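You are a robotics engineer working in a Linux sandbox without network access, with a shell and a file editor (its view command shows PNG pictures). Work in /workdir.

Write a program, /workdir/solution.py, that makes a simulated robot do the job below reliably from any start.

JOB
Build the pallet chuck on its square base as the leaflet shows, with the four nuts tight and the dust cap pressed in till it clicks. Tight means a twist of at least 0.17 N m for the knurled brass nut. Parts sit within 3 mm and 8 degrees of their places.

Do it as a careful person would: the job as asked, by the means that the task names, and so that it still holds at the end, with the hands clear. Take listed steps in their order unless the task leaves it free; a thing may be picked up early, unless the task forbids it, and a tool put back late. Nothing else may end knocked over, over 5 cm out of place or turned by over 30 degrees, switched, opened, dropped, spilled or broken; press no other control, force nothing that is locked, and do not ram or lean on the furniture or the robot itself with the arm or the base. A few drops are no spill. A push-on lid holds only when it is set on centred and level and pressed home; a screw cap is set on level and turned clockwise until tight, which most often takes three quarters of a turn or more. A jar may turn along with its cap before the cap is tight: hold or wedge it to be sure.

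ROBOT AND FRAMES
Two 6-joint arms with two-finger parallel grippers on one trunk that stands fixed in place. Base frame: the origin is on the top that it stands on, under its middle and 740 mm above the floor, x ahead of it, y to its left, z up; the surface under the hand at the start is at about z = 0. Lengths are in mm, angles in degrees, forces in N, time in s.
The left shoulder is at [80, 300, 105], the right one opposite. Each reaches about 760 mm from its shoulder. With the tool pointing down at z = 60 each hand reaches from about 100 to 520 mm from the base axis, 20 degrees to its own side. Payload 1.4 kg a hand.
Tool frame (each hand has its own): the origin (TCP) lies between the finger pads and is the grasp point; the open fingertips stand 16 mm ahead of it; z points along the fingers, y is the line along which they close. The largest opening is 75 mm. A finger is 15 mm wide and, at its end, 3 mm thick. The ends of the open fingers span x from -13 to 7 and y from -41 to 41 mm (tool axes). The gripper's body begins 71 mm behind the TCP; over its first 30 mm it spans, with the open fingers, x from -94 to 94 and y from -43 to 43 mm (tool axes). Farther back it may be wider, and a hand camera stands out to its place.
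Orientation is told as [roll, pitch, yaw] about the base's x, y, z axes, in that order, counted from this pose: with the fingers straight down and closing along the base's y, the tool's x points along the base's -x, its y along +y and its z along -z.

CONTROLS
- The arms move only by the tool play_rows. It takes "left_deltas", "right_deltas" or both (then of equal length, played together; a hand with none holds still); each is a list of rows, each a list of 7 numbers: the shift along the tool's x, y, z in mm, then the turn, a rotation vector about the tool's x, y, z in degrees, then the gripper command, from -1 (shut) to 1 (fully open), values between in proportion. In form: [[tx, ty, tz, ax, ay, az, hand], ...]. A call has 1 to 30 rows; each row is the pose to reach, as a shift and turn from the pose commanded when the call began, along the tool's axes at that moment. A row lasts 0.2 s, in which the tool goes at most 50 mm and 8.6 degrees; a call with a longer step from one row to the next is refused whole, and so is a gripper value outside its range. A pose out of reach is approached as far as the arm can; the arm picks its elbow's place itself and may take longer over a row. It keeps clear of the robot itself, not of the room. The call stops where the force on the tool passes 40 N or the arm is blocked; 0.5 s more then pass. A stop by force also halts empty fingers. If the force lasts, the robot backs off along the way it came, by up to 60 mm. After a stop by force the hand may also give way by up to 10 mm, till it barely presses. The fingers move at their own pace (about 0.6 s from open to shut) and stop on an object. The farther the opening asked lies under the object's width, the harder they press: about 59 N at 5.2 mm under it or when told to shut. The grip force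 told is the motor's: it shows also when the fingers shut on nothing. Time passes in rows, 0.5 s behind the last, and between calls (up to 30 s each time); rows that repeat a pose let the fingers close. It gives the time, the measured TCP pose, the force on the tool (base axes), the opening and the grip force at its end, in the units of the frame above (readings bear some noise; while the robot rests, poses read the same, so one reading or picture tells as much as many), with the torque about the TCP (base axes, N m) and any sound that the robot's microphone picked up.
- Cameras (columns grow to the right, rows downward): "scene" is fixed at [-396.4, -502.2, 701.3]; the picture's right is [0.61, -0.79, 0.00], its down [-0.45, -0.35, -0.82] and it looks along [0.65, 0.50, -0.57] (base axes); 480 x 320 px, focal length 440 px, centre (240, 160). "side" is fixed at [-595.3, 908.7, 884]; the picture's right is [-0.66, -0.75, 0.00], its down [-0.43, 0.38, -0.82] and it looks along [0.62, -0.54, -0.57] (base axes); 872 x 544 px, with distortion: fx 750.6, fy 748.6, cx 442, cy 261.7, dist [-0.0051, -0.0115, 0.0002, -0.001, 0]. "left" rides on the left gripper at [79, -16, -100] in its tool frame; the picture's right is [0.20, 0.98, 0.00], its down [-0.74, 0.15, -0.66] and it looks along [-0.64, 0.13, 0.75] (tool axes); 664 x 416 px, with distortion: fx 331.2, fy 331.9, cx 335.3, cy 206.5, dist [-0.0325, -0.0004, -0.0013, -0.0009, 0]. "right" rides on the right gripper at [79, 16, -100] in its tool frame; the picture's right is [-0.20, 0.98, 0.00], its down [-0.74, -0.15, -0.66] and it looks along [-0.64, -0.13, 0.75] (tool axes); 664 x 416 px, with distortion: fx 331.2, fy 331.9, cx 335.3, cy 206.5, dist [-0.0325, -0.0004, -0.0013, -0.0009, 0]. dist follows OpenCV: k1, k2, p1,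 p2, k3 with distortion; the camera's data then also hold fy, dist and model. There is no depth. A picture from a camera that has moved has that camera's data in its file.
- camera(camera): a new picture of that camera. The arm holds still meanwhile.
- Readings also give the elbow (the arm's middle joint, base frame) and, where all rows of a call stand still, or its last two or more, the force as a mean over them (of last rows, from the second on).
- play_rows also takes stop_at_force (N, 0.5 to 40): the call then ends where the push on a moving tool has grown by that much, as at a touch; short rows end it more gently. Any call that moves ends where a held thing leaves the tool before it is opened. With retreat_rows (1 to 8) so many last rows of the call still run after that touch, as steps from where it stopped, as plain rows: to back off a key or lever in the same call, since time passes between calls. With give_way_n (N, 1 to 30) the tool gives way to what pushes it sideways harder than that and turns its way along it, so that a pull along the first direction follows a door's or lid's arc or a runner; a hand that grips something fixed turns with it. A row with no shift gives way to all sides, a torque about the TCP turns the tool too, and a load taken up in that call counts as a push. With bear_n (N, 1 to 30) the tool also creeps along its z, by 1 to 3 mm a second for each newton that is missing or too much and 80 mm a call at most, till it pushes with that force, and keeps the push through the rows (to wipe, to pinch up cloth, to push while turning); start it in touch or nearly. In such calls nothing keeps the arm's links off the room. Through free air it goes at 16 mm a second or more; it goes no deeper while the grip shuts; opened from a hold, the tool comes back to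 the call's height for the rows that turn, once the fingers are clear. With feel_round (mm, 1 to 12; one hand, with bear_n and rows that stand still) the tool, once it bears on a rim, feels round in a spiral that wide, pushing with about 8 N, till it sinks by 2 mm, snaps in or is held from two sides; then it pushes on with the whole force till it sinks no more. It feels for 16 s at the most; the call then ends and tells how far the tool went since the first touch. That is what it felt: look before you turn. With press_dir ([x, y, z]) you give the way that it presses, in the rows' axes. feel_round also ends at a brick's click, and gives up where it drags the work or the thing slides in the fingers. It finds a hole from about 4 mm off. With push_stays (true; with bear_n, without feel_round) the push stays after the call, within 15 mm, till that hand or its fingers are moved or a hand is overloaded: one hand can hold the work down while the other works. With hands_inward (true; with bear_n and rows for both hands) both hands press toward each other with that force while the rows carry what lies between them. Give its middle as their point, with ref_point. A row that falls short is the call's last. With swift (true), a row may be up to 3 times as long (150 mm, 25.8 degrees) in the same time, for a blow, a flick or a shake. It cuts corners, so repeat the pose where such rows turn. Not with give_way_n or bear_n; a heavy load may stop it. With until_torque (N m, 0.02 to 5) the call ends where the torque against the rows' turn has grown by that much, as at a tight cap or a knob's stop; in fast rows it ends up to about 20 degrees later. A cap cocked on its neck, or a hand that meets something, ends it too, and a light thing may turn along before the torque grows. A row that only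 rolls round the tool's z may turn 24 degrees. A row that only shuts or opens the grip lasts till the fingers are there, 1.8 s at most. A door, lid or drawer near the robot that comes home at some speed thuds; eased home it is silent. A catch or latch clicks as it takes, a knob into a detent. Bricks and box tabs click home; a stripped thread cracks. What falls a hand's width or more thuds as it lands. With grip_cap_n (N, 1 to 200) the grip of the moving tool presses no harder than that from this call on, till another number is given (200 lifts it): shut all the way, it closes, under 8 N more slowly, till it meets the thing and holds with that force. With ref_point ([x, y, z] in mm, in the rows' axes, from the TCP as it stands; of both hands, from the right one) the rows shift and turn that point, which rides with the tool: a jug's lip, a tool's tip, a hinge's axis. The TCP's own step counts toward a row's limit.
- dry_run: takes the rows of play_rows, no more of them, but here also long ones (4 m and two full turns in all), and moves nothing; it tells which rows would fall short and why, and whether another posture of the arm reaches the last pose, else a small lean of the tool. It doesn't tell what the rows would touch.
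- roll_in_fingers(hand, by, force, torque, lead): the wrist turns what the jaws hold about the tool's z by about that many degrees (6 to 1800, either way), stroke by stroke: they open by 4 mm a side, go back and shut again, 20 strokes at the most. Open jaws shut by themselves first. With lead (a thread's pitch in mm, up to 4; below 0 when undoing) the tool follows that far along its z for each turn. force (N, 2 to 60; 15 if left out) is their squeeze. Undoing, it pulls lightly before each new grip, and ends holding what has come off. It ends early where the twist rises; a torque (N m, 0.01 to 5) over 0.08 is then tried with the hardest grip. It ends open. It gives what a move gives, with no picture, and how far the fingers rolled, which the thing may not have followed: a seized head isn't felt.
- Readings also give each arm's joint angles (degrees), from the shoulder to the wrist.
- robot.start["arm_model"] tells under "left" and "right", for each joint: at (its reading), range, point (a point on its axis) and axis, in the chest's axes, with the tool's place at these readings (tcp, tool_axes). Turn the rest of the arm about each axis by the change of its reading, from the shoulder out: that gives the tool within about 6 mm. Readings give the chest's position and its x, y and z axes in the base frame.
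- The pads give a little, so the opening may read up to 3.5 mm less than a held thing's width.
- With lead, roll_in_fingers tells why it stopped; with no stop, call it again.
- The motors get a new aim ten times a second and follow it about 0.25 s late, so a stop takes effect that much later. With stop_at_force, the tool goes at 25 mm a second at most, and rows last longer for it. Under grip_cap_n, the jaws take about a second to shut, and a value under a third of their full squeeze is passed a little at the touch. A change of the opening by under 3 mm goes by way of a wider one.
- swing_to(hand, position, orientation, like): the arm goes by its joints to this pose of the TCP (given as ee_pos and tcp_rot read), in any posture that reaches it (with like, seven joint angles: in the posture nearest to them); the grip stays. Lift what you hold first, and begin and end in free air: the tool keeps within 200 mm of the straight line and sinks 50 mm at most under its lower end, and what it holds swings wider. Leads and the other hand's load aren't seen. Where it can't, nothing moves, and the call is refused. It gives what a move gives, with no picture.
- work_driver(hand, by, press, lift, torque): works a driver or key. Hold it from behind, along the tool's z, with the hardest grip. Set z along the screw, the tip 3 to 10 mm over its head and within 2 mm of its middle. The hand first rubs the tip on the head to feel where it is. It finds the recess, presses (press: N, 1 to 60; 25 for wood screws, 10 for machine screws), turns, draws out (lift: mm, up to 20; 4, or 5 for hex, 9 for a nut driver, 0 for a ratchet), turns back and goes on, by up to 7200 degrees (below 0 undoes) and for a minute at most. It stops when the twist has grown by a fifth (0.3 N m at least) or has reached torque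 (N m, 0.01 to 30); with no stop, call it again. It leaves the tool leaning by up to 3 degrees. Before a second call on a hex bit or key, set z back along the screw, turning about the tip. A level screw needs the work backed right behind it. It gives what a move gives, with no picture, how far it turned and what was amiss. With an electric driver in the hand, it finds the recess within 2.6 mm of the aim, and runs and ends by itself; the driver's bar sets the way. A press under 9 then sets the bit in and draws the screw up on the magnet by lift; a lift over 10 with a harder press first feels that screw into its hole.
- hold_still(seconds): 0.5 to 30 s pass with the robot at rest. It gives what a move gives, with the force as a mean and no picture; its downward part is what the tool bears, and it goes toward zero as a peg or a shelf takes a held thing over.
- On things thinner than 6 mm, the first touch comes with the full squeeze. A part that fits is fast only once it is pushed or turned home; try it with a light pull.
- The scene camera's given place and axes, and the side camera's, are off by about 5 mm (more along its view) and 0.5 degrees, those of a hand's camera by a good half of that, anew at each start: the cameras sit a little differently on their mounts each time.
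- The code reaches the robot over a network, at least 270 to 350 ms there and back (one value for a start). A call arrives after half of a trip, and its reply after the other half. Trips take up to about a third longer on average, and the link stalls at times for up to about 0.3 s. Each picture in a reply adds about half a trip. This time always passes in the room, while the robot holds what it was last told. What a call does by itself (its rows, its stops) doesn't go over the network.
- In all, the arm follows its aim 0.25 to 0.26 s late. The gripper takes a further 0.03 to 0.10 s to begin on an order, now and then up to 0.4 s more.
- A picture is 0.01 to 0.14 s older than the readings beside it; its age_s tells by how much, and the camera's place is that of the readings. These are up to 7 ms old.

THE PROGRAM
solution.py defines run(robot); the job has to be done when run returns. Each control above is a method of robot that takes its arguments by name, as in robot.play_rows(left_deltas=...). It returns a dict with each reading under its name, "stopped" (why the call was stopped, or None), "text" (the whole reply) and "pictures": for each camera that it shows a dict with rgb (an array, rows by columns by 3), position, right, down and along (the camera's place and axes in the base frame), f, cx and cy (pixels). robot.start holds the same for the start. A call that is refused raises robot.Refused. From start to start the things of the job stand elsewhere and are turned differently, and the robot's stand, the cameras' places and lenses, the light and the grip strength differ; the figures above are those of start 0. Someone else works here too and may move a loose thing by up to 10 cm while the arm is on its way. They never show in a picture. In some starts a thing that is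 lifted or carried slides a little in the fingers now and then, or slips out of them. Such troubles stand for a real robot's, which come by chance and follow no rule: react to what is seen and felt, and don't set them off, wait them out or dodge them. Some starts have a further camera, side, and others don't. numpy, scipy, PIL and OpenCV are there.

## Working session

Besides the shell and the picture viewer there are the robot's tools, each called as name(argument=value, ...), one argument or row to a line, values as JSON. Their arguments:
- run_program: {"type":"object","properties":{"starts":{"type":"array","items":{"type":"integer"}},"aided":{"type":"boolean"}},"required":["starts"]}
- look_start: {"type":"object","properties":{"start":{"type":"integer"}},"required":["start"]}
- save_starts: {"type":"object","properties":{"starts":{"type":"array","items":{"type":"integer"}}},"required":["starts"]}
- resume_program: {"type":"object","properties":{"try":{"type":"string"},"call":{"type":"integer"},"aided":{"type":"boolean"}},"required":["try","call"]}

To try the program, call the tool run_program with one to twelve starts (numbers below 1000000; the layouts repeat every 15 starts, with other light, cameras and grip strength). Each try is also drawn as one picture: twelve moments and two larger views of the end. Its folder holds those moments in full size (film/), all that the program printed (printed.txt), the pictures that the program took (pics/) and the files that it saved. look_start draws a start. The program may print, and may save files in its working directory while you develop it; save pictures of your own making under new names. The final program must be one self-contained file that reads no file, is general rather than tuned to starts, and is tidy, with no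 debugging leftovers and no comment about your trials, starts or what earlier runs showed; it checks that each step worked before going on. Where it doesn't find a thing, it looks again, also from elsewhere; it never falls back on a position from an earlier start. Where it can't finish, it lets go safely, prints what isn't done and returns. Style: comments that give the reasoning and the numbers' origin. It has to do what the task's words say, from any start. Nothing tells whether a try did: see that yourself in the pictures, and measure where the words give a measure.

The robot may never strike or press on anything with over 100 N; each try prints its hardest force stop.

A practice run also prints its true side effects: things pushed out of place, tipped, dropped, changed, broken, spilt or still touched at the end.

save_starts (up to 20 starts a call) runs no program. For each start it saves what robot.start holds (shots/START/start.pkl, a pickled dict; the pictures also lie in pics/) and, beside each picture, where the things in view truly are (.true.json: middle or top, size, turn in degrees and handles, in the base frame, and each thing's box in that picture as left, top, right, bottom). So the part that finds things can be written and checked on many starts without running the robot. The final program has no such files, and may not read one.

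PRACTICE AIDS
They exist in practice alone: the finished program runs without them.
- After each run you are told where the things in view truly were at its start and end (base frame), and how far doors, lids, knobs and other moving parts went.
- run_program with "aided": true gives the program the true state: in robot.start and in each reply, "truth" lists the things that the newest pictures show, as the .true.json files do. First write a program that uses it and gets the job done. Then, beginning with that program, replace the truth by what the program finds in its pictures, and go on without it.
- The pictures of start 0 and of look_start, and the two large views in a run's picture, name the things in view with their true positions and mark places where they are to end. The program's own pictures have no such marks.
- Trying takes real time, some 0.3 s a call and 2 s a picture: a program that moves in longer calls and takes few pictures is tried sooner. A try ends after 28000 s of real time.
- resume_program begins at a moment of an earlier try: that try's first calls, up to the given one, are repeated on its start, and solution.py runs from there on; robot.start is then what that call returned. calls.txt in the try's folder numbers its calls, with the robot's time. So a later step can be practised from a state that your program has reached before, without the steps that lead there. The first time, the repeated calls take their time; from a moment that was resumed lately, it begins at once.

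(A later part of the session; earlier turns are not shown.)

```bash
cd /workdir && cat src/a_geom.py src/b_parts.py
```

```text
"""Builds the pallet chuck on its base in the leaflet's order: seal, six springs, barrel,
piston, ball cage, cover, four nuts, four key blocks, dust cap.

The arms' readings are off by centimetres and degrees, while the fits have under a
millimetre of play. So everything rests on the hand cameras: the edges of a solid model of
each part are fitted to the pictures. Those fits calibrate the arms, find the parts, tell
how a part lies in the fingers, steer it to its seat and check that it got there.

Lengths are in mm, angles in degrees, forces in N. A pose is a 4 x 4 matrix.
"""
import cmath
import copy
import math
from collections import namedtuple
from functools import cached_property
from itertools import product
from operator import itemgetter

import cv2
import numpy as np
from scipy.ndimage import distance_transform_edt, map_coordinates
from scipy.spatial import ConvexHull
from scipy.spatial.transform import Rotation

# ------------------------------------------------------------------------------ geometry

UP = np.array([0., 0., 1.])
DOWN = np.diag([-1., 1., -1., 1.])  # the tool at roll = pitch = yaw = 0
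norm = np.linalg.norm
first = itemgetter(0)


def shift(x=0., y=0., z=0.):
    pose = np.eye(4)
    pose[:3, 3] = x, y, z
    return pose


def turn(x=0., y=0., z=0.):
    """The turn by a rotation vector."""
    pose = np.eye(4)
    pose[:3, :3] = cv2.Rodrigues(np.radians([float(x), y, z]))[0]
    return pose


def step(six):
    """The pose for three numbers of shift and three of rotation vector."""
    pose = turn(*six[3:6])
    pose[:3, 3] = six[:3]
    return pose


def inv(pose):
    back = np.eye(4)
    back[:3, :3] = pose[:3, :3].T
    back[:3, 3] = -back[:3, :3] @ pose[:3, 3]
    return back


def between(start, end):
    """The six numbers for which start @ step(six) is end."""
    pose = inv(start) @ end
    return np.r_[pose[:3, 3], Rotation.from_matrix(pose[:3, :3]).as_rotvec(degrees=True)]


def apply(pose, points):
    return np.asarray(points, float) @ pose[:3, :3].T + pose[:3, 3]


def about(point, rotation):
    """A rotation in the base's axes, made about a point."""
    return shift(*point) @ rotation @ shift(*-np.asarray(point))


def unit(vectors):
    return vectors / np.maximum(norm(vectors, axis=-1, keepdims=True), 1e-9)


def wrap(angle, period=360.):
    return (angle + period / 2) % period - period / 2


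def bearing(vector):
    return math.degrees(math.atan2(vector[1], vector[0]))


def yaw_of(pose):
    return bearing(pose[:, 0])


def tilt_of(pose):
    return math.degrees(math.acos(np.clip(pose[2, 2], -1, 1)))


def upright(pose, z):
    """The same place and heading, standing level at the height z."""
    return shift(*pose[:2, 3], z) @ turn(z=yaw_of(pose))


class Trouble(Exception):
    """A step did not go as planned; whoever catches this looks again and retries."""


class Hopeless(Trouble):
    """Trouble that another try would not cure."""
# --------------------------------------------------------------------------------- parts

# An upright prism, solid or cut in from above: round with the radius a, or a box of half
# sizes a and b. A bevel sets the upper rim back into the material.
Prism = namedtuple('Prism', 'solid low high a b x y bevel', defaults=(0, 0, 0, 0))


class Shape:
    """A solid made of prisms, with points along its edges."""
    MARCH = np.r_[np.geomspace(.6, 8, 8), np.arange(10, 120, 3)]  # steps along a sight line

    def __init__(self, *prisms):
        self.prisms = prisms
        self.height = max(p.high for p in prisms)
        self.radius = max(math.hypot(p.a, p.b) for p in prisms)
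        # Lower rims lie in shadow, so they weigh less.
        self.rims = np.vstack([self.rim(p, p.high, -p.bevel if p.solid else p.bevel, 1)
                               + self.rim(p, p.low, 0, .3) for p in prisms])

    @staticmethod
    def rim(p, z, wider, weight):
        """Rows of point, tangent and weight round a prism."""
        a, b = p.a + wider, p.b + wider
        if p.b:
            rows = [(a * (i - j * u), b * (j + i * u), -j, i)
                    for i, j in ((1, 0), (0, 1), (-1, 0), (0, -1))
                    for u in np.linspace(-.85, .85, int(4 + (b if i else a) / 2))]
        else:
            rows = [(a * math.cos(t), a * math.sin(t), -math.sin(t), math.cos(t))
                    for t in np.linspace(0, 2 * math.pi, int(10 + 1.8 * a), endpoint=False)]
        return [(p.x + x, p.y + y, z, u, v, 0, weight) for x, y, u, v in rows]

    def edges(self, eye):
        """The rows of all rims and upright outlines that can be seen from a point."""
        rows = []
        for p in (p for p in self.prisms if p.solid):
            if p.b:  # the big plates' corners are rounded off and give no edge
                feet = [(i * p.a, j * p.b) for i in (1, -1) for j in (1, -1) if p.a < 30]
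            else:
                far, way = cmath.polar(complex(eye[0] - p.x, eye[1] - p.y))
                half = math.acos(p.a / max(far, p.a))
                feet = [(p.a * math.cos(t), p.a * math.sin(t)) for t in (way + half, way - half)]
            heights = np.linspace(p.low, p.high, int(3 + (p.high - p.low) / 2.5))[1:-1]
            rows += [(p.x + x, p.y + y, z, 0, 0, 1, 1) for x, y in feet for z in heights]
        rows = np.vstack([self.rims, *rows])
        return rows[~self.hides(rows[:, :3], eye)]

    def hides(self, points, eye):
        lines = points[:, None] + unit(eye - points)[:, None] * self.MARCH[:, None]
        x, y, z = np.ascontiguousarray(lines.transpose(2, 0, 1), np.float32)
        inside = np.zeros(x.shape, bool)
        for p in self.prisms:
            u, v = x - p.x, y - p.y
            hit = (abs(u) < p.a) & (abs(v) < p.b) if p.b else u * u + v * v < p.a ** 2
            hit &= z > p.low
            inside = inside | hit & (z < p.high) if p.solid else inside & ~hit
        return inside.any(1)

    def distance(self, points):
        """How far points lie outside the solid prisms."""
        x, y, z = np.moveaxis(points, -1, 0)
        return np.min([np.maximum(np.maximum(abs(x - p.x) - p.a, abs(y - p.y) - p.b) if p.b
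                                  else np.hypot(x - p.x, y - p.y) - p.a,
                                  np.maximum(z - p.high, p.low - z))
                       for p in self.prisms if p.solid], 0)


class Stack(list):
    """Several (shape, pose) that act as one shape."""

    def edges(self, eye):
        rows = []
        for shape, pose in self:
            own = shape.edges(apply(inv(pose), eye))
            rows.append(np.c_[apply(pose, own[:, :3]), own[:, 3:6] @ pose[:3, :3].T, own[:, 6]])
        rows = np.vstack(rows)
        return rows[~self.hides(rows[:, :3], eye)]

    def hides(self, points, eye):
        hidden = np.zeros(len(points), bool)
        for shape, pose in self:
            hidden |= shape.hides(apply(inv(pose), points), apply(inv(pose), eye))
        return hidden

    def distance(self, points):
        return np.min([shape.distance(apply(inv(pose), points)) for shape, pose in self], 0)


def tube(height, outer, inner, bevel=0.):
    return Shape(Prism(1, 0, height, outer, bevel=bevel), Prism(0, 0, height, inner, bevel=bevel))


# All sizes were measured in close views of the parts. A part's frame is under its middle.
POCKETS = [apply(turn(z=60 * i), (22, 0, 0))[:2] for i in range(6)]
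STUDS = [(52, 52), (-52, -52), (52, -52), (-52, 52)]  # crosswise, as nuts are tightened
SLOTS = [(10.4, 6.4, 45, 0), (10.4, 6.4, -45, 0), (6.4, 10.4, 0, 45), (6.4, 10.4, 0, -45)]

# period: the turn after which a part looks the same (0 if it is round). rests: the height
# at which it is laid out. bands: level rings (height, inner and outer radius) with the
# colour that shows there, or with '-' the colour that does not.
Kind = namedtuple('Kind', 'name count period rests shape bands')
BASE = Kind('base', 1, 180, 0,
            Shape(Prism(1, 2.4, 22, 65, 65, bevel=.3), Prism(1, 22, 32, 33.45),
                  *(Prism(0, 8, 32, 6.67, 0, *xy) for xy in POCKETS),
                  *(Prism(1, 22, 81.2, 3, 0, *xy, 1) for xy in STUDS)),
            ((32, 0, 30, 'grey'), (22, 42, 60, 'black'), (32, 0, 12, '-black'),
             (22, 105, 115, '-black')))
SEAL = Kind('seal', 1, 0, 12, tube(4, 48.9, 34.6), ((4, 37, 47, 'red'), (4, 15, 27, '-red')))
SPRING = Kind('spring', 6, 0, 0, tube(25, 6, 3.9),
              ((23, 0, 5, 'yellow'), (3, 0, 5, 'yellow'), (12, 10, 18, 'wood')))
BARREL = Kind('barrel', 1, 0, 0,
              Shape(Prism(1, 1.5, 34, 49, bevel=.25), Prism(0, 1.5, 32.5, 34.45)),
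              ((34, 37, 47, 'grey'), (34, 52, 60, 'wood')))
PISTON = Kind('piston', 1, 0, 0,
              Shape(Prism(1, 1, 8.7, 33.5, bevel=.6), Prism(1, 9.3, 24.7, 14, bevel=.35),
                    Prism(0, 9.3, 24.5, 9, bevel=.4)),
              ((9, 18, 31, 'grey'), (9, 38, 46, 'wood')))
CAGE = Kind('ball cage', 1, 0, 0, tube(17.8, 20, 14.8, .25),
            ((17, 15, 19, 'yellow'), (3, 15, 19, 'yellow'), (9, 26, 32, 'wood')))
COVER = Kind('cover', 1, 90, 0,
             Shape(Prism(1, 0, 10, 65, 65), Prism(1, 10, 24.8, 29, bevel=.3),
                   Prism(0, 0, 24.3, 21.2, bevel=.7),
                   *(Prism(0, 0, 10, 3.6, 0, *xy) for xy in STUDS),
                   *(Prism(0, 3, 10, *slot) for slot in SLOTS)),
             ((10, 42, 62, 'teal'), (25, 22, 28, '-teal'), (10, 80, 95, 'wood')))
NUT = Kind('nut', 4, 0, 0, tube(14, 11, 3.5, .4),
           ((10, 4, 10, 'yellow'), (2, 4, 10, 'yellow'), (7, 17, 23, 'wood')))
KEY = Kind('key block', 4, 180, 0, Shape(Prism(1, .5, 26.6, 9.9, 5.9, bevel=.5)),
           ((27, 0, 5, 'grey'), (27, 14, 22, 'wood')))
CAP = Kind('dust cap', 1, 0, 0,
           Shape(Prism(1, 8, 9.7, 24.7), Prism(1, 9.7, 24.7, 10.9, bevel=.5)),
           ((10, 0, 22, 'orange'), (10, 30, 36, 'wood')))
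KINDS = (BASE, COVER, SEAL, BARREL, PISTON, CAP, CAGE, NUT, SPRING, KEY)  # large to small
```

```bash
cd /workdir && cat src/c_vision.py
```

```text
# -------------------------------------------------------------------------------- vision

# A finger's outline in the tool frame, with y counted from its pad.
FINGER = np.array([(-49.6, 1.4, -38), (-5.4, -.9, 13), (7.8, -.9, 13), (7.8, 1.9, 13),
                   (8.3, 6.4, -14.1), (8.6, 23.1, -55)])
FINGER_ROOT = np.array([(8.6, 25, -58), (8.6, 0, -58), (-20, 22, -71), (-20, 0, -71),
                        (-66, 0, -60)])
PALM = np.array([(x, y, z) for x in (-80, -18) for y in (-68, 68) for z in (-58, -85)])

# score: how well the model's edges run along the picture's, from -1 to 1. shown: the share
# of them that is in view. weight: the inverse covariance of the pose.
Fit = namedtuple('Fit', 'pose score shown weight')


def fingers(points, opening):
    return [(points + [0, opening / 2, 0]) * [1, side, 1] for side in (1, -1)]


class Hull:
    """A convex body that can hide edges."""

    def __init__(self, corners):
        self.faces = ConvexHull(corners).equations

    def hides(self, points, eye):
        lines = points[:, None] + unit(eye - points)[:, None] * Shape.MARCH[2:, None]
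        return ((lines @ self.faces[:, :3].T + self.faces[:, 3]).max(2) < .6).any(1)


def ramp(values, zero, one):
    return np.clip((values - zero) / (one - zero), 0, 1)


def sample(image, pixels, outside=0.):
    pixels = pixels.astype(np.float32)
    return cv2.remap(image, pixels[..., 0], pixels[..., 1], cv2.INTER_LINEAR,
                     borderValue=(outside,) * 3)


def square(half, spacing):
    """A level grid of points round the origin."""
    ticks = np.arange(-round(half / spacing), round(half / spacing) + 1) * spacing
    return np.stack(np.meshgrid(ticks, ticks, [0.], indexing='ij'), -1)[:, :, 0]


class View:
    """One picture of a hand camera. pose is the camera's, and may be corrected later."""

    def __init__(self, picture, pose, wood=None):
        self.pose, self.shot = pose, None
        self.focal = picture['f'], picture.get('fy', picture['f'])
        self.centre = picture['cx'] - .5, picture['cy'] - .5  # pixel middles are whole numbers
        self.distortion = [float(k) for k in picture.get('dist', np.zeros(5))]
        self.rgb = picture['rgb']
        self.open = np.zeros(self.rgb.shape[:2], np.float32)  # 1 where nothing is in the way
        self.open[3:-3, 3:-3] = 1
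        self.wood = self.find_wood(self.tints(5), wood)

    def tints(self, stride=1):
        """log(red / green), log(green / blue) and log(green)."""
        rgb = cv2.GaussianBlur(np.float32(self.rgb), (0, 0), .8)[::stride, ::stride]
        red, green, blue = np.moveaxis(np.log(rgb + 8), 2, 0)
        return np.array([red - green, green - blue, green])

    @cached_property
    def light(self):
        """Blur acts on the light itself, so only there does an edge stay in its place."""
        return cv2.GaussianBlur(np.float32(np.linspace(0, 1, 256) ** 2.2)[self.rgb], (0, 0), .6)

    @cached_property
    def grain(self):
        return self.directions(cv2.GaussianBlur(2 * np.sqrt(np.float32(self.rgb)), (0, 0), .6))

    @cached_property
    def colours(self):
        """Soft masks, from the tints as counted from the wood's."""
        a, b, shade = self.tints() - self.wood[:, None, None]
        grey = ramp(a + b, -.1, -.22) * ramp(a, -.45, -.33)
        return {'grey': grey, 'black': grey * ramp(shade, .1, -.6),
                'wood': ramp(abs(a + b - .03), .19, .13) * ramp(abs(a - b), .2, .12),
                'yellow': ramp(b - a, .08, .22) * ramp(b, .05, .2),
                'orange': ramp(a, .12, .25) * ramp(b, -.05, .1) * ramp(b - a, .45, .25),
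                'red': ramp(a - b, .25, .45), 'teal': ramp(a, -.28, -.42)}

    @staticmethod
    def directions(image):
        """Each pixel's edge direction as a doubled angle, of length 1 for any clear edge."""
        gx, gy = cv2.Sobel(image, -1, 1, 0), cv2.Sobel(image, -1, 0, 1)
        xx, yy, xy = (gx * gx).sum(2), (gy * gy).sum(2), (gx * gy).sum(2)
        return np.dstack([yy - xx, -2 * xy]) / (xx + yy + 40)[..., None]

    def tinted(self, kind):
        """The picture to fit a kind in. A spring's coils make false edges, so for springs
        it holds only what is yellower than the wood, with the gaps filled."""
        if kind is not SPRING:
            return self
        view = copy.copy(self)
        yellow = self.light[..., 1] - self.light[..., 2] * math.exp(2.2 * self.wood[1] + .15)
        yellow = cv2.morphologyEx(np.maximum(yellow, .001), cv2.MORPH_CLOSE,
                                  cv2.getStructuringElement(cv2.MORPH_ELLIPSE, (9, 9)))
        view.light = np.dstack([yellow] * 3)
        view.grain = self.directions(cv2.GaussianBlur(25 * view.light ** .45, (0, 0), .6))
        return view

    @staticmethod
    def find_wood(tints, known):
        """The wooden top's tint: the commonest warm one. It tells the colour cast, which
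        stays for a camera, and the exposure, which doesn't."""
        tints = tints[:, :60].reshape(3, -1).T  # the rows beyond look at the wall
        warmth = tints[:, 0] + tints[:, 1]
        wood = known.copy() if known is not None else np.median(
            tints[warmth >= .6 * np.percentile(warmth, 88)], 0)
        for _ in range(6):
            near = tints[norm(tints[:, :2] - wood[:2], axis=1) < .07]
            if len(near) > 50:
                free = slice(0 if known is None else 2, 3)
                wood[free] = np.median(near, 0)[free]
        return wood

    def project(self, points):
        return self.lens(*np.moveaxis(np.float32(apply(inv(self.pose), points)), -1, 0))

    def lens(self, x, y, z):
        x, y = x / np.maximum(z, .01), y / np.maximum(z, .01)
        k1, k2, p1, p2 = self.distortion[:4]
        r = x * x + y * y
        near = r < 3  # the lens's formula holds only about as far as the picture reaches
        gain = 1 + near * (k1 * r + k2 * r * r + 2 * (p1 * y + p2 * x))
        return np.stack([(x * gain + near * r * p2) * self.focal[0] + self.centre[0],
                         (y * gain + near * r * p1) * self.focal[1] + self.centre[1]], -1)

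    def block_hand(self, opening):
        """Leaves out what the gripper covers; for a pose that is in the tool frame."""
        for body in (*fingers(np.vstack([FINGER, FINGER_ROOT]), opening), PALM):
            hull = cv2.convexHull(self.project(body).round().astype(np.int32))
            cv2.fillConvexPoly(self.open, hull, 0)
            cv2.polylines(self.open, [hull], True, 0, 7)

    def unblocked(self):
        """The same picture with the fingers left in, for what lies between them."""
        view = copy.copy(self)
        view.light, view.grain = self.light, self.grain
        view.open = np.pad(np.ones_like(self.open[3:-3, 3:-3]), 3)
        return view

    def edges(self, shape, pose, others=()):
        """The shape's edge rows that show in the picture, and their share of all.
        others are the (shape, pose) of what may hide them."""
        eye = self.pose[:3, 3]
        rows = shape.edges(apply(inv(pose), eye))
        points = apply(pose, rows[:, :3])
        shown = sample(self.open, self.project(points[None]))[0] > .9
        shown &= ~Stack(others).hides(points, eye)
        return rows[shown], np.average(shown, weights=rows[:, 6])

    def trace(self, rows, pose):
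        """The pixels of edge rows and the edges' directions there."""
        pixels = self.project(apply(pose, rows[:, :3]))
        return pixels, unit(self.project(apply(pose, rows[:, :3] + .3 * rows[:, 3:6])) - pixels)

    def agreement(self, rows, pose, shifts, grain):
        """The score of edge rows for each of some shifts of their pose."""
        u, v = self.trace(rows, pose)[1].T
        wanted = np.float32(np.c_[u * u - v * v, 2 * u * v] * rows[:, 6:] / rows[:, 6].sum())
        points = np.float32(apply(inv(self.pose) @ pose, rows[:, :3]).T)[:, None]
        shifts = np.float32(shifts @ self.pose[:3, :3]).T[..., None]
        return np.concatenate([
            np.tensordot(sample(grain, self.lens(*points + shifts[:, i:i + 100])), wanted)
            for i in range(0, shifts.shape[1], 100)])

    def snap(self, rows, pose, reach):
        """Looks across each edge, up to reach pixels, for the picture's own edge."""
        pixels, along = self.trace(rows, pose)
        across = along[:, ::-1] * [1, -1]
        ticks = np.arange(-reach - 1, reach + 1.1, .5)
        lines = pixels[:, None] + across[:, None] * ticks[:, None]
        light = sum(sample(self.light, lines + along[:, None] * k) for k in (-1, 0, 1)) / 3
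        light /= (light.mean(1, keepdims=True) + .01) ** .75
        slope = norm(light[:, 2:] - light[:, :-2], axis=2)
        before, here, after = slope[:, :-2], slope[:, 1:-1], slope[:, 2:]
        peaks = (here > before) * (here >= after) * here
        best = np.argmax(peaks * np.exp(-.5 * (ticks[2:-2] / reach) ** 2), 1)
        before, here, after, peak = (values[np.arange(len(best)), best]
                                     for values in (before, here, after, peaks))
        offset = ticks[best + 2] + .25 * (after - before) / np.maximum(
            2 * here - before - after, 1e-6) * (peak > 0)
        return pixels + across * offset[:, None], across, ramp(peak, .04, .12) * rows[:, 6]

    def align(self, rows, pose, prior, spread, reaches):
        """Moves a pose till its edge rows lie on the picture's; a robust Gauss-Newton fit.
        spread: the standard deviations of the pose about prior, in its own axes."""
        stiffness = np.diag(np.power(spread, -2.))
        for reach in reaches:
            found, across, trust = self.snap(rows, pose, reach)
            tried = np.array([apply(pose @ step(six), rows[:, :3]) for six in .05 * np.eye(7, 6)])
            *moved, miss = ((self.project(tried) - found) * across).sum(2)
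            slopes = (moved - miss).T / .05
            away, change = between(prior, pose), np.zeros(6)
            for power in (1, 1, 2, 2, 2):
                share = trust / (1 + ((miss + slopes @ change) / (.4 + reach / 4)) ** 2) ** power
                weight = slopes.T * share @ slopes
                change = -np.linalg.solve(weight + stiffness,
                                          slopes.T @ (share * miss) + stiffness @ away)
            pose = pose @ step(change)
        return pose, weight

    def fit(self, shape, prior, spread, others=(), start=None, reaches=(4, 3, 2, 2)):
        pose = prior if start is None else start
        rows, shown = self.edges(shape, pose, others)
        if len(rows) < 8:
            return Fit(pose, 0., 0., np.zeros((6, 6)))
        pose, weight = self.align(rows, pose, prior, spread, reaches)
        return Fit(pose, self.agreement(rows, pose, np.zeros((1, 3)), self.grain)[0],
                   shown, weight)

    def search(self, shape, poses, shifts, spread, others=(), tries=1, reaches=(3, 2, 2)):
        """Tries each pose at each shift, and fits the shape from the best few."""
        grain, starts = cv2.GaussianBlur(self.grain, (0, 0), 1.2), []
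        shifts = shifts.reshape(-1, 3)
        for pose in poses:
            rows = self.edges(shape, pose, others)[0]
            if len(rows) >= 8:
                scores = self.agreement(rows, pose, shifts, grain)
                starts.append((scores.max(), shift(*shifts[scores.argmax()]) @ pose))
        starts.sort(key=lambda start: -start[0])
        return max((self.fit(shape, start, spread, others, reaches=reaches)
                    for _, start in starts[:tries]), key=lambda fit: fit.score,
                   default=Fit(poses[0], 0., 0., np.zeros((6, 6))))

    def likeness(self, kind, points, spacing):
        """How well the colours suit a part at each point of a grid, from 0 to 1."""
        likeness = 1
        for z, inner, outer, colour in kind.bands:
            pixels = self.project(points + [0, 0, z])
            seen = sample(self.open, pixels)
            match = sample(self.colours[colour.lstrip('-')], pixels)
            radii = norm(square(outer, spacing), axis=2)
            band = np.float32((radii >= inner) & (radii <= outer))
            share, seen = (cv2.filter2D(image, -1, band / band.sum())
                           for image in (seen * abs(colour.startswith('-') - match), seen))
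            likeness = likeness * share / np.maximum(seen, .5)
        return likeness

    def spots(self, kind, middle, half):
        """The places in a level square whose colours suit a part best."""
        spacing = 2 if kind.shape.radius < 25 else 3
        points = square(half + 1.5 * kind.shape.radius + 10, spacing) + middle
        likeness = self.likeness(kind, points, spacing)
        size = 1 + 2 * int(max(10, kind.shape.radius / 2) / spacing)
        peaks = (likeness >= cv2.dilate(likeness, np.ones((size, size)))) & (likeness > .2)
        peaks &= abs(points - middle).max(2) <= half
        order = np.argsort(-likeness[peaks])[:kind.count + 3]
        return list(zip(points[peaks][order], likeness[peaks][order]))

    def locate(self, kind, spot, others=()):
        """The best fit of a part that stands near a spot, at any heading."""
        far = norm(spot - self.pose[:3, 3])
        headings = range(0, kind.period or 1, 15 if kind is KEY else 6)
        return self.search(kind.shape, [shift(*spot) @ turn(z=yaw) for yaw in headings],
                           square(5 + kind.shape.radius / 8, min(1.25, far / 250)),
                           (5, 5, .7 + far / 200, .4, .4, 8), others, tries=2)

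    def detect(self, kind, others):
        """Every (merit, fit) of what looks like a part of this kind on the top."""
        found = []
        middle = np.r_[self.pose[:2, 3] + 170 * unit(self.pose[:2, 2]), kind.rests]
        for spot, likeness in self.spots(kind, middle, 350):
            if norm(spot - self.pose[:3, 3]) < 560:  # a spring is 7 pixels wide there
                fit = self.locate(kind, spot, others)
                if fit.score > .4 and fit.shown > .4:
                    found.append((fit.score * min(1, likeness + .3), fit))
        return found


def leaf_through(views):
    """Each view with its camera's pose as now known. Its layers take 13 MB, so they are
    dropped after use."""
    for view in views:
        view.pose = view.shot.pose()
        yield view
        for layer in ('light', 'grain', 'colours'):
            vars(view).pop(layer, None)
```

```bash
cd /workdir && cat src/d_arm.py
```

```text
# ---------------------------------------------------------------------------------- arms

class Linkage:
    """Closed-form kinematics of one arm, with the sizes from the robot's arm model.

    A posture q is (swing, shoulder, elbow, wrist pitch, wrist lean, roll). It is zero with
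    the upper arm upright, the forearm ahead and the fingers down; the joints turn about
    z, y, y, y, x and z. Points in the arm's plane are complex: height + i * reach.
    """
    AXES = np.eye(3)[[2, 1, 1, 1, 0, 2]]
    ZERO = np.array([0., 0., 90., 90., 90., 0.])  # the joints' readings in that posture

    def __init__(self, model, chest):
        real = [i for i, axis in enumerate(model['axis']) if any(axis)]
        at, limits, points, axes = (np.array(model[key], float)[real]
                                    for key in ('at', 'range', 'point', 'axis'))
        moved, joints, signs = shift(*chest), [], []
        for point, axis, angle, own in zip(points, axes, self.ZERO - at, self.AXES):
            joints.append(apply(moved, point))
            signs.append(np.sign(moved[:3, :3] @ axis @ own))
            moved = moved @ about(point, turn(*unit(axis) * angle))
        self.limits = np.sort((limits - self.ZERO[:, None]) * np.array(signs)[:, None]).T
        self.limits[0, 2] = -62  # the elbow is straight, and so of no use, at -76
        self.foot = joints[0] * [1, 1, 0]
        wrist = np.r_[joints[5][:2], joints[4][2]]  # where the last two axes cross
        self.hand = shift(*apply(moved, model['tcp']) - wrist) @ DOWN
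        plane = [complex(p[2], p[0] - self.foot[0]) for p in (*joints[1:4], wrist)]
        self.links = np.diff(plane, prepend=0)

    def joints(self, q):
        """The shoulder, the elbow, the wrist's pitch joint and the wrist's centre."""
        plane = np.cumsum(self.links * np.exp(1j * np.radians(np.cumsum([0, *q[1:4]]))))
        swing = math.radians(q[0])
        return self.foot + np.array([plane.imag * math.cos(swing),
                                     plane.imag * math.sin(swing), plane.real]).T

    def forward(self, q):
        pose = turn(z=q[0]) @ turn(y=q[1] + q[2] + q[3]) @ turn(x=q[4]) @ turn(z=q[5])
        pose[:3, 3] = self.joints(q)[3]
        return pose @ self.hand

    def inverse(self, pose):
        """The elbow-up posture, whatever the joints' limits; None if it is too far."""
        wrist = pose @ inv(self.hand)
        x, y, z = wrist[:3, 3] - self.foot
        swing = bearing((x, y))
        rest = turn(z=-swing) @ wrist
        pitch = math.atan2(rest[0, 2], rest[2, 2])
        mount, upper, fore, last = self.links
        span = complex(z, math.hypot(x, y)) - mount - last * cmath.exp(1j * pitch)
        cosine = (abs(span) ** 2 + abs(upper) ** 2 - abs(fore) ** 2) / (2 * abs(span * upper))
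        if abs(cosine) >= 1:
            return None
        shoulder = cmath.phase(span / upper) - math.acos(cosine)
        forearm = cmath.phase((span - upper * cmath.exp(1j * shoulder)) / fore)
        return np.array([swing, *np.degrees([
            shoulder, forearm - shoulder, pitch - forearm,
            -math.asin(max(-1, min(1, rest[1, 2]))), math.atan2(rest[1, 0], rest[1, 1])])])

    def margin(self, q):
        """How far a posture is from the nearest joint limit."""
        return -90. if q is None else min((q - self.limits[0]).min(), (self.limits[1] - q).min())


class Flaws:
    """How an arm truly lies, given its motors' posture. Its numbers are fitted to pictures."""
    # Usual value and spread of: the six joints' zeros, the sag of the four joints that bear
    # weight, the swing's backlash, the foot's shift and tilt, the fingertips' shift, and
    # the camera's turn about them.
    USUAL, SPREAD = np.array(
        [(0, .5), (0, .8), (0, 1), (0, 3), (0, 2), (0, 3), (.3, .3), (.25, .4), (.6, .5), (.75, .4),
         (.1, .05), (0, 1.5), (0, 1.5), (1, 1.5), (0, .25), (-.65, .35),
         (0, .6), (0, .6), (-.7, 1), (0, .3), (0, .3), (0, .3)]).T

    def __init__(self, linkage, home, numbers):
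        self.linkage, self.home, self.numbers = linkage, home, numbers
        self.zeros, self.sags, self.backlash, foot, tilt, tips, camera = np.split(
            numbers, [6, 10, 11, 14, 16, 19])
        self.foot, self.tips, self.camera = turn(*tilt), shift(*tips), turn(*camera)
        # The reading of the TCP's place is right in the home posture.
        off = linkage.forward(home) - self.tool(home)
        self.foot = shift(*off[:3, 3] + foot) @ self.foot

    def changed(self, change):
        return Flaws(self.linkage, self.home, self.numbers + change)

    def bends(self, q):
        """By how much each joint is off: sag goes with the level lever of what it bears."""
        upper, fore, hand, lean, roll = np.radians([*np.cumsum(q[1:4]), *q[4:]])
        wrist = -math.sin(hand) - .1 * math.cos(roll)
        elbow = math.cos(fore - .24) + .3 * wrist
        levers = (.9 * math.sin(upper) + .55 * elbow, elbow, wrist,
                  .2 * math.sin(roll) - math.sin(lean))
        return self.zeros + [0, *self.sags * levers, 0]

    def tool(self, q, slack=0.):
        """slack, from -1 to 1, is where the swing's motor stands in its backlash."""
        q = q + self.bends(q)
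        q[:1] -= slack * self.backlash
        return self.foot @ self.linkage.forward(q) @ self.tips

    def posture(self, tool):
        """The motors' posture for a true pose of the tool, or None if it is out of reach."""
        true = self.linkage.inverse(inv(self.foot) @ tool @ inv(self.tips))
        if true is None:
            return None
        q = true - self.bends(true - self.bends(true))
        return q if self.linkage.margin(q) > 1 else None


class Arm:
    """One arm with its camera. Callers deal in true poses of the tool, or in postures."""

    def __init__(self, robot, name):
        self.robot, self.name, self.reply = robot, name, robot.start
        self.side = 1 if name == 'left' else -1
        self.linkage = Linkage(robot.start['arm_model'][name], robot.start['chest position'])
        self.q = self.aim = self.linkage.inverse(self.read())  # as read, and as commanded
        self.flaws = Flaws(self.linkage, self.q, Flaws.USUAL)
        self.slack, self.hang = 0., np.zeros(6)
        self.in_step = True  # whether aim is just what the robot holds as its command
        self.asked, self.force = 75., 200  # the opening and the squeeze that the fingers are told
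        self.held = None  # the Thing in the fingers, with its pose in the tool frame
        self.clicked = False  # whether a click was heard during its moves
        self.find_camera(robot.start['pictures'][name])

    def read(self):
        pose = shift(*self.reply[self.name + '_ee_pos'])
        pose[:3, :3] = Rotation.from_euler('xyz', self.reply[self.name + '_tcp_rot'],
                                           degrees=True).as_matrix()
        return pose @ DOWN

    @property
    def tool(self):
        return self.flaws.tool(self.q, self.slack)

    @property
    def opening(self):
        return self.reply[self.name + '_gripper_width']

    @property
    def push(self):
        return self.reply[self.name + '_wrist_force'][2]

    @property
    def twist(self):
        """The torque against a clockwise turn, in N m."""
        return self.reply[self.name + '_moment'][2]

    def find_camera(self, picture):
        """The camera sits up to 7 mm off its given place; the open fingers show where."""
        given = shift(*picture['position'])
        given[:3, :3] = Rotation.from_matrix(
            np.transpose([picture[axis] for axis in ('right', 'down', 'along')])).as_matrix()
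        view = View(picture, inv(self.read()) @ given)
        rows = np.array([(*a + (b - a) * t, *unit(b - a), 1)
                         for line in fingers(FINGER, self.opening) for a, b in zip(line, line[1:])
                         for t in np.linspace(0, 1, int(3 + norm(b - a) / 3.5))[1:-1]])
        shifts = np.vstack([square(10, .75).reshape(-1, 3) + z * UP for z in range(-14, 15, 2)])
        shifts = shifts @ view.pose[:3, :3].T
        scores = view.agreement(rows, np.eye(4), shifts, cv2.GaussianBlur(view.grain, (0, 0), 1.5))
        seen, _ = view.align(rows, shift(*shifts[scores.argmax()]), np.eye(4),
                             (8, 8, 8, .5, .5, .5), (6, 4, 3, 2, 2))
        self.mount = view.pose = shift(*-seen[:3, 3]) @ view.pose
        view.block_hand(0)
        self.window = view  # in the tool frame: what shows past the shut fingers

    def camera(self, q, slack, flaws):
        return flaws.tool(q, slack) @ flaws.camera @ self.mount

    def look(self):
        picture = self.robot.camera(camera=self.name)['pictures'][self.name]
        view = View(picture, self.mount, self.window.wood)
        view.block_hand(self.opening)
        view.shot = Shot(self, self.q, self.slack)
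        view.pose = view.shot.pose()
        return view

    def note(self, reply):
        """Takes in the readings of a reply."""
        self.reply, before = reply, self.q
        self.clicked |= 'click' in reply['text']
        q = self.linkage.inverse(self.read())
        self.q = self.aim if q is None else q
        self.slack = np.clip(self.slack + (self.q[0] - before[0]) / .1, -1, 1)

    def steps(self, postures, pace=45, sweep=8):
        """Postures from the first to the last, near enough to each other to be rows."""
        steps = []
        for a, b in zip(postures, postures[1:]):
            poses = [self.linkage.forward(q) for q in np.linspace(a, b, 6)]
            sixes = 5 * np.array([between(*pair) for pair in zip(poses, poses[1:])])
            count = max(norm(sixes[:, :3], axis=1).max() / pace,
                        norm(sixes[:, 3:], axis=1).max() / sweep)
            steps += list(np.linspace(a, b, 2 + int(count))[1:])
        return steps

    def play(self, postures, pace=45, swift=False):
        """Goes through postures; pace is the way per row."""
        steps = self.steps([self.aim, *postures], pace, 25 if swift else 8)
        for begin in range(0, len(steps), 30):
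            start, some = self.linkage.forward(self.aim), steps[begin:begin + 30]
            rows = [[*map(float, between(start, self.linkage.forward(q))),
                     float(self.asked / 37.5 - 1)] for q in some]
            try:
                reply = self.robot.play_rows(**{self.name + '_deltas': rows},
                                             grip_cap_n=self.force, swift=swift)
            except self.robot.Refused as refusal:
                raise Trouble(f'a move was refused: {refusal}') from None
            self.aim = some[-1]
            self.note(reply)
            if reply['stopped'] or 'out of reach' in reply['text']:
                self.aim, self.in_step = self.q, False
                raise Trouble(f'the {self.name} arm stopped: {reply["stopped"] or "out of reach"}')

    def fall_in_step(self):
        """Rows count from the last command, which a stop changes; swing_to sets it anew."""
        pose = self.linkage.forward(self.aim)
        angles = Rotation.from_matrix((pose @ DOWN)[:3, :3]).as_euler('xyz', degrees=True)
        try:
            self.note(self.robot.swing_to(
                hand=self.name, position=pose[:3, 3].tolist(), orientation=angles.tolist(),
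                like=list(self.reply[self.name + '_joint angles'])))
            self.in_step = True
        except self.robot.Refused:
            pass  # the command is only a little off, and the next journey tries again

    def reach(self, tool):
        q = self.flaws.posture(tool)
        if q is None:
            raise Trouble(f'{tool[:3, 3].round()} is out of the {self.name} arm\'s reach')
        return q

    def elbow_room(self, q):
        """How much nearer the gripper's body and its camera can come to the upper arm. The
        robot refuses to bring their middles within about 140 and 73 mm of it."""
        shoulder, elbow = self.linkage.joints(q)[:2]
        points = apply(self.linkage.forward(q), [(-44, 0, -90), self.mount[:3, 3]]) - shoulder
        along = unit(elbow - shoulder)
        return min(norm(points - np.outer(np.maximum(points @ along, 0), along), axis=1)
                   - [140, 73])

    def eased(self, tool):
        """The posture for a pose, with the fingers tilted outward if it takes that."""
        axis = np.cross(unit((tool[:3, 3] - self.linkage.foot) * [1, 1, 0]), UP)
        for tilt in range(0, 50, 3):
            q = self.flaws.posture(about(tool[:3, 3], turn(*axis * tilt)) @ tool)
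            if q is not None:
                return q
        return None

    def perch(self, swing, radius, roll, z=170):
        """The posture with the fingers down at a place given from the arm's own foot."""
        return self.eased(shift(*self.linkage.foot) @ turn(z=swing) @ shift(radius, 0, z)
                          @ turn(z=roll) @ DOWN)

    def hang_free(self):
        """Notes by how much the arm, with its load, hangs off its command in free air."""
        self.hang = self.aim - self.q

    def line(self, tool, pace=20):
        """Goes straight to a pose. What the arm now lies off its command is made up for, but
        only 4 mm more than in free air: more is no friction but a touch, and would press."""
        start = self.tool
        six = between(start, tool)
        lag = self.linkage.forward(self.aim) - self.linkage.forward(self.q + self.hang)
        trim = self.hang + (self.aim - self.q - self.hang) * 4 / max(4, norm(lag[:3, 3]))
        trim[:1] += self.slack * self.flaws.backlash
        shares = np.linspace(0, 1, 2 + int(max(norm(six[:3]) / 12, norm(six[3:]) / 7)))[1:-1]
        way = [self.flaws.posture(start @ step(six * share)) for share in shares]
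        self.play([q + trim for q in way + [self.reach(tool)] * 2 if q is not None], pace)

    def settle(self, tool, tolerance):
        """The joints stick and slip by a millimetre, so corrects till the readings agree."""
        for tries in range(7):
            if norm((tool - self.tool)[:3, 3] * [1, 1, .4]) < tolerance * (1 + tries / 8):
                break
            self.line(tool)

    def rub(self, tool, radius):
        """Circles round a pose in a widening spiral. Sideways the arm is as soft as
        0.2 N/mm, so a part that finds its hole meanwhile stays in it."""
        way = [self.flaws.posture(shift(*apply(turn(z=45 * i), (radius * min(1, .3 + i / 18), 0, 0)))
                                  @ tool) for i in range(20)] + [self.reach(tool)] * 2
        self.play([q + self.hang for q in way if q is not None])

    def grip(self, opening, force=200):
        self.asked, self.force = min(opening, 75.), force
        self.play([self.aim])

    def lift(self, rise):
        """Slowly straight up, as far of the way as is in reach."""
        for share in (1, .7, .4):
            tool = shift(z=rise * share) @ self.tool
            if self.flaws.posture(tool) is not None:
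                return self.line(tool, 9)

    def let_go(self):
        """Takes the strain off first, or the arm would spring aside as the fingers open."""
        self.hang = np.zeros(6)
        if self.asked == 0:
            self.play([self.q], 8)
            self.held = None
            self.grip(self.opening + 5)
        self.lift(25)


class Shot:
    """Where an arm stood for a picture."""

    def __init__(self, arm, q, slack):
        self.arm, self.q, self.slack = arm, q, slack
        back = inv(self.pose())
        # How the camera moves, in its own frame, with a hundredth of each of the flaws.
        self.nudges = np.array([back @ arm.camera(q, slack, arm.flaws.changed(change))
                                for change in .01 * np.eye(len(Flaws.USUAL))])

    def pose(self):
        return self.arm.camera(self.q, self.slack, self.arm.flaws)
```

```bash
cd /workdir && cat src/e_bench.py
```

```text
# --------------------------------------------------------------------------------- bench

# Swing, radius and roll of the left arm's views; with the right arm's mirrored ones they
# cover all that the arms can reach.
SURVEY = [(40, 150, 0), (40, 250, 60), (20, 350, 60), (20, 350, 0), (0, 350, 100),
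          (-20, 350, 100), (-70, 300, 0), (-20, 300, -100), (-10, 350, -100)]
PARKED = 55, 210, 0
# The robot's own fixed parts: the camera pole with its foot, and the arms' feet.
FIXTURES = Shape(Prism(1, 0, 75, 48), Prism(1, 0, 600, 30), Prism(1, 120, 600, 60, 0, -45, -45),
                 *(Prism(1, 0, 140, 42, 0, 60, y) for y in (300, -300)))


class Thing:
    """A part at one place, with the fits that saw it there."""

    def __init__(self, kind, pose):
        self.kind, self.pose, self.sightings = kind, pose, []
        self.rests = pose[2, 3]  # its true height; the pose takes on the cameras' errors

    @property
    def solid(self):
        return self.kind.shape, self.pose

    def gap(self, pose):
        return norm(self.pose[:2, 3] - pose[:2, 3])

    def note(self, view, fit):
        self.sightings.append((view.shot, inv(view.pose) @ fit.pose, fit.weight))


def hand_points(arm, opening):
    """Points on the gripper's surface, its camera and its wrist, in the tool frame."""
    outline = np.array([(8.6, 23, -55), (8.3, 6.4, -14), (7.5, 3, 16), (7.5, 0, 16), (-5.4, 0, 16),
                        (-49.6, 1.4, -38), (-49.6, 14, -38), (-5.4, 3, 16)])
    finger = np.vstack([np.linspace(a, b, 2 + int(norm(b - a) / 5))
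                        for a, b in zip(outline, outline[1:])])
    palm = [(x, y, z) for x in range(-94, 7, 25) for y in range(-50, 51, 25) for z in (-66, -105)]
    camera = [arm.mount[:3, 3] + (x, y, z) for x, z in ((-15, -5), (12, 14), (32, -8))
              for y in (-22, 0, 22)]
    wrist = [(x, y, z) for x in (-80, -8) for y in (-36, 36) for z in (-170, -250)]
    return np.vstack([*fingers(finger, opening), palm, camera, wrist])


class Bench:
    """The two arms and what they know of the things on the top."""
    CELL, CORNER = 6, np.array([-150, -840, 0])  # of the grid that holds the clutter

    def __init__(self, robot):
        self.arms = Arm(robot, 'left'), Arm(robot, 'right')
        self.active, self.goal = self.arms[0], self.arms[0].q  # the arm at work, and where
        self.base = None
        self.last_seen = None  # where a part got out of sight
        self.loose = []  # parts that stand on the top
        self.fitted = []  # parts on the base, with their poses in its frame
        self.landmarks = []  # all things as they once stood, for the arms' calibration
        self.clutter = None  # each grid cell's distance from things that are not parts
        self.bare = None  # where the bare top was seen

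    def built(self, without=None):
        return Stack([(BASE.shape, np.eye(4))]
                     + [thing.solid for thing in self.fitted if thing is not without])

    def solids(self, without=None):
        solids = [thing.solid for thing in self.loose if thing is not without]
        return solids + ([(self.built(without), self.base.pose)] if self.base else [])

    def clearance(self, points, without=None):
        """How far each point is from all that stands on the top."""
        gaps = Stack([(FIXTURES, np.eye(4)), *self.solids(without)]).distance(points)
        if self.clutter is not None:
            cells = np.moveaxis(points - self.CORNER, -1, 0) / self.CELL
            gaps = np.minimum(gaps, map_coordinates(self.clutter, cells, order=1, mode='nearest'))
        return gaps

    def travel(self, arm, goal):
        """Up, across and down to a posture, no higher than it takes to pass over all."""
        if goal is None:
            raise Trouble(f'the {arm.name} arm does not reach that far')
        if arm is not self.active:
            self.park(self.active)
        self.active, self.goal = arm, goal
        self.cross(arm, goal)

    def park(self, arm):
        self.cross(arm, arm.perch(PARKED[0] * arm.side, *PARKED[1:]))

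    def cross(self, arm, goal):
        body = hand_points(arm, max(arm.opening, arm.asked))
        if arm.held:
            body = np.vstack([body, apply(arm.held.pose, arm.held.kind.shape.rims[::2, :3])])
        ends, ways = (arm.flaws.tool(arm.aim), arm.flaws.tool(goal)), []
        for z in range(int(min(end[2, 3] for end in ends)), 230, 12):
            up, down = ([arm.eased(shift(z=rise) @ end) for rise in
                         np.arange(z - end[2, 3], 1, -35)[::-1]] for end in ends)
            up, down = ([end] + [q for q in leg if q is not None
                                 and arm.elbow_room(q) > min(15, arm.elbow_room(end) - 2)]
                        for end, leg in ((arm.aim, up), (goal, down)))
            points = np.array([apply(arm.flaws.tool(q), body) for q in
                               [up[-1], *arm.steps([up[-1], down[-1]], 15)]])
            # Loose parts are up to 34 high, and may have been moved unseen.
            gap = min(self.clearance(points).min(), points[..., 2].min() - 24, 16)
            ways.append((gap - z / 100, gap, up, down))
            if gap == 16:
                break
        _, gap, up, down = max(ways, key=lambda way: way[0])
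        if gap < 0:
            raise Trouble(f'the {arm.name} arm has no clear way')
        if not arm.in_step:
            arm.play(up)
            arm.fall_in_step()
            up = up[-1:]
        # The arm follows a row late, so corners and the end are held for one.
        arm.play(up[1:] + up[1:][-1:] + down[-1:] + down[::-1] + [goal])
        arm.hang_free()

    # ---- finding things

    def calibrate(self, rounds=1, doubt=1.):
        """Fits the arms' flaws and the landmarks' places to all sightings at once."""
        size = len(Flaws.USUAL)
        for _ in range(rounds):
            normal = np.diag(np.tile(Flaws.SPREAD, 2) ** -2)
            slope = normal @ np.concatenate([a.flaws.numbers - Flaws.USUAL for a in self.arms])
            system, moves = np.c_[normal, slope], []
            for thing in self.landmarks:
                own = sum(self.equations(thing, *seen, doubt) for seen in thing.sightings)
                move = np.linalg.solve(own[:3, :3] + 1e-6 * np.eye(3), own[:3, 3:])
                system += own[3:, 3:] - own[3:, :3] @ move  # with the thing's place eliminated
                moves.append(move)
            change = -np.linalg.solve(system[:, :-1], system[:, -1])
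            for arm, own in zip(self.arms, (change[:size], change[size:])):
                arm.flaws = arm.flaws.changed(own)
            for thing, move in zip(self.landmarks, moves):
                x, y, yaw = -move @ np.r_[change, 1]
                thing.pose = thing.pose @ shift(x, y) @ turn(z=yaw)

    def equations(self, thing, shot, seen, weight, doubt):
        """A sighting's normal equations in the thing's x, y and yaw and both arms' flaws."""
        size, pose = len(Flaws.USUAL), shot.pose() @ seen
        yaw = yaw_of(pose) - yaw_of(thing.pose)
        same = turn(z=yaw - (wrap(yaw, thing.kind.period) if thing.kind.period else 0))
        nudges = inv(seen) @ shot.nudges @ seen / .01
        table = np.zeros((6, 2 * size + 4))
        table[:2, :2], table[5, 2] = -same[:2, :2].T, -1
        column = 3 + size * self.arms.index(shot.arm)
        table[:, column:column + size] = np.c_[
            nudges[:, :3, 3], np.degrees(nudges[:, [2, 0, 1], [1, 2, 0]])].T
        table[:, -1] = miss = between(thing.pose @ same, pose)
        # Shiny, rounded edges are found less exactly than the base's and the cover's.
        doubt *= 1 if thing.kind in (BASE, COVER) else 2.5
        noise = doubt * np.array([.45, .45, .45, .12, .12, .12 if thing.kind.period else 99])
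        weight = np.linalg.inv(np.linalg.inv(weight + 1e-4 * np.eye(6)) + np.diag(noise ** 2))
        return table[:, :-1].T @ weight @ table / (1 + miss @ weight @ miss / 9)

    def viewpoint(self, arm, target, roll):
        """The nearest clear posture with this roll that has the target's surroundings in view."""
        probes = square(60, 30).reshape(-1, 3) + target
        way, options = target - arm.linkage.foot, []
        for radius in range(160, 401 if self.clutter is None else 501, 40):
            for swing in bearing(way) + np.arange(-36, 37, 9):
                q = arm.perch(swing, radius, roll, 160)
                if q is not None and abs(swing) < 95:
                    points = apply(inv(arm.flaws.tool(q)), probes)
                    shown = sample(arm.window.open, arm.window.project(points[None])).mean()
                    options.append((shown - norm(points[12] - arm.mount[:3, 3]) / 600, q))
        body = hand_points(arm, 0)
        for _, q in sorted(options, key=lambda option: -option[0]):
            if self.clearance(apply(arm.flaws.tool(q), body)).min() > 30:
                return q
        return None

    def tour(self, arm, postures):
        """A picture from each of the postures that the arm can get to."""
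        for q in postures:
            arm.asked = 0 if arm.held else 2  # shut fingers hide the least
            try:
                self.travel(arm, q)
            except Trouble as trouble:
                if arm.held:
                    raise
                print(f'Leaving out a view: {trouble}.')
                say('SKIP', trouble, q)  # dev
            else:
                yield arm.look()

    def circle(self, arm, target, rolls):
        return self.tour(arm, (self.viewpoint(arm, target, roll * arm.side) for roll in rolls))

    def sweep(self, aside=0):
        """Pictures of the whole top; aside shifts all views, to see it from elsewhere."""
        return [view for arm in self.arms for view in self.tour(arm, [
            arm.perch((swing + aside) * arm.side, radius, roll * arm.side)
            for swing, radius, roll in SURVEY])]

    def spot_base(self, view):
        """Looks for the base with a camera that may be off by 30 mm and 7 degrees."""
        eye = view.pose[:3, 3]
        where = (self.base.pose[:3, 3], 90) if self.base else (eye * [1, 1, 0], 450)
        for spot, _ in view.spots(BASE, *where)[:3]:
            ray = spot + 32 * UP - eye
            poses = [shift(*spot + ray * z / ray[2]) @ turn(z=yaw)
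                     for z in (-30, -15, 0, 15, 30) for yaw in range(0, 180, 15)]
            fit = view.search(BASE.shape, poses, square(9, 1.5), (20, 20, 20, 5, 5, 8),
                              tries=4, reaches=(8, 8, 6, 4, 3, 2))
            fit = max((view.fit(BASE.shape, fit.pose @ turn(z=yaw), (20, 20, 20, 5, 5, 8),
                                reaches=(6, 4, 3, 2, 2)) for yaw in (0, 90)),
                      key=lambda fit: fit.score)  # only the pockets tell these two apart
            if fit.score > .6 and fit.shown > .45:
                if not self.base:
                    self.base = Thing(BASE, upright(fit.pose, 0))
                    self.landmarks.append(self.base)
                self.base.note(view, fit)
                self.calibrate(2, doubt=20)
                self.calibrate(2)
                return

    def survey(self):
        """Finds the base, calibrates the arms on it, and then maps all else."""
        views = []
        for aside in (0, 15, -12):
            for view in leaf_through(self.sweep(aside)):
                self.spot_base(view)
                views.append(view)
            if self.base:
                break
        else:
            raise Hopeless('the base is nowhere to be seen')
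        for arm in self.arms[::-1]:
            middle = self.base.pose[:3, 3] + 30 * UP
            for view in leaf_through(self.circle(arm, middle, (-90, -30, 30, 90))):
                self.spot_base(view)
                views.append(view)
        for _ in range(2):  # the parts found first sharpen the calibration for the second go
            self.loose, self.landmarks = [], [self.base]
            self.gather(views, KINDS[1:])
            self.calibrate(3)
        self.chart(views)
        say('SURVEY', [sum(s[0].arm is a for s in self.base.sightings) for a in self.arms], 'missing', [(k.name, self.missing(k)) for k in KINDS[1:] if self.missing(k)], [(t.kind.name[:3], *t.pose[:2, 3].round().astype(int), len(t.sightings)) for t in [self.base] + self.loose])  # dev

    def missing(self, kind):
        return kind.count - sum(thing.kind is kind for thing in self.loose + self.fitted)

    def forget(self, thing):
        self.loose.remove(thing)
        self.last_seen = thing.pose[:3, 3]

    def find(self, kind):
        """The loose parts of a kind. If none is known, looks all over, each time from elsewhere."""
        for aside in (None, 8, -8, 20):
            if aside:
                self.gather(self.sweep(aside), [kind], self.solids())
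            things = [thing for thing in self.loose if thing.kind is kind]
            if things:
                return things
        raise Hopeless(f'a {kind.name} is nowhere to be seen')

    def gather(self, views, kinds, others=()):
        """Adds the parts of these kinds that are missing and show best in the views."""
        candidates, finds = [], {kind.name: [] for kind in kinds}
        for view in leaf_through(views):
            for kind in kinds:
                finds[kind.name] += [(merit, fit, view) for merit, fit in view.detect(kind, others)]
        for kind in kinds:
            found = sorted(finds[kind.name], key=first, reverse=True)
            while found:
                thing, best = Thing(kind, upright(found[0][1].pose, kind.rests)), {}
                for merit, fit, view in found:
                    if thing.gap(fit.pose) < 9 and view not in best:
                        best[view] = merit
                        thing.note(view, fit)
                found = [entry for entry in found if thing.gap(entry[1].pose) >= 9]
                merit = sum(merit ** 2 for merit in list(best.values())[:3])
                if merit > .3:
                    candidates.append((merit, thing))
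        for merit, thing in self.cross_check(candidates, views, others):
            if self.missing(thing.kind) and not any(
                    self.overlap(thing, other) for other in [self.base] + self.loose):
                if others: say('FOUND', thing.kind.name, merit, thing.pose[:2, 3])  # dev
                self.loose.append(thing)
                self.landmarks.append(thing)

    @staticmethod
    def cross_check(candidates, views, others):
        """Sifts and ranks (merit, thing): what only looks like a part, as a tray's corner
        does, fails to do so in most of the views near it."""
        scores = {thing: [] for _, thing in candidates}
        for view in leaf_through(views):
            for thing, own in scores.items():
                far = norm(view.pose[:3, 3] - thing.pose[:3, 3])
                if far < 560 and view.edges(*thing.solid, others)[1] > .6:
                    fit = view.tinted(thing.kind).search(thing.kind.shape, [thing.pose],
                                                         square(4, 1), (2, 2, 1, .4, .4, 5), others)
                    own.append((far, fit.score))
        checked = [(np.median([score for _, score in sorted(scores[thing])[:5]] or .4),
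                    merit, thing) for merit, thing in candidates]
        return sorted([(merit * score ** 2, thing) for score, merit, thing in checked
                       if score > .3], key=first, reverse=True)

    @staticmethod
    def overlap(one, other):
        small, large = sorted((one, other), key=lambda thing: thing.kind.shape.radius)
        middle = apply(inv(large.pose), small.pose[:3, 3]) * [1, 1, 0] + 4 * UP
        # The base's brass air fittings stand out by 13 mm and look like nuts.
        return large.kind.shape.distance(middle) < .6 * small.kind.shape.radius + (
            8 if large.kind is BASE else 2)

    def chart(self, views):
        """Maps the clutter (trays, leaflets, the neighbour's things): all the space that no
        view saw through to the wood."""
        cells = self.CORNER + self.CELL * np.moveaxis(np.indices((170, 280, 1))[..., 0], 0, -1)
        heights = self.CELL * np.arange(50)
        taken = np.ones((*cells.shape[:2], len(heights)), bool)
        seen = np.zeros(cells.shape[:2], bool)
        for view in leaf_through(views):
            # The opening drops the small brown spots in the leaflet's drawings.
            wood = cv2.morphologyEx(cv2.medianBlur(view.colours['wood'], 5), cv2.MORPH_OPEN,
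                                    np.ones((9, 9))) * view.open
            seen |= sample(view.open, view.project(cells)) > .9
            for level, z in enumerate(heights[:16]):
                taken[..., level] &= sample(wood, view.project(cells + (z + 2) * UP)) < .6
        self.bare = ~taken[..., 0]
        ground = taken[..., 0] & seen
        for arm in self.arms:  # their feet stand on plates as thin as card
            ground &= (abs(cells - arm.linkage.foot)[..., :2] > [48, 112]).any(2)
        for thing in [self.base] + self.loose:
            near = thing.kind.shape.distance(apply(inv(thing.pose), cells) * [1, 1, 0] + 4 * UP)
            ground &= near > 14
            self.bare |= (near < 8) & (thing.kind is not SEAL)  # the seal's stand stays
        ground = cv2.morphologyEx(np.uint8(ground), cv2.MORPH_OPEN, np.ones((3, 3)))
        tops = self.CELL * np.logical_and.accumulate(taken, 2).sum(2) * ground
        tops = cv2.morphologyEx(np.float32(tops), cv2.MORPH_CLOSE, np.ones((5, 5)))
        # Nothing here is as high at its edge as farther in; the leaflet leans back by 28.
        tops = np.minimum(tops, 25 + 1.9 * self.CELL * distance_transform_edt(tops))
        self.clutter = np.full(taken.shape, np.inf, np.float32)
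        for z in heights[heights < tops.max()]:
            level = np.float32(self.CELL * distance_transform_edt(tops <= z))[..., None]
            np.minimum(self.clutter, level ** 2 + np.float32(heights - z) ** 2, self.clutter)
        self.clutter = np.sqrt(np.minimum(self.clutter, 1e6))
```

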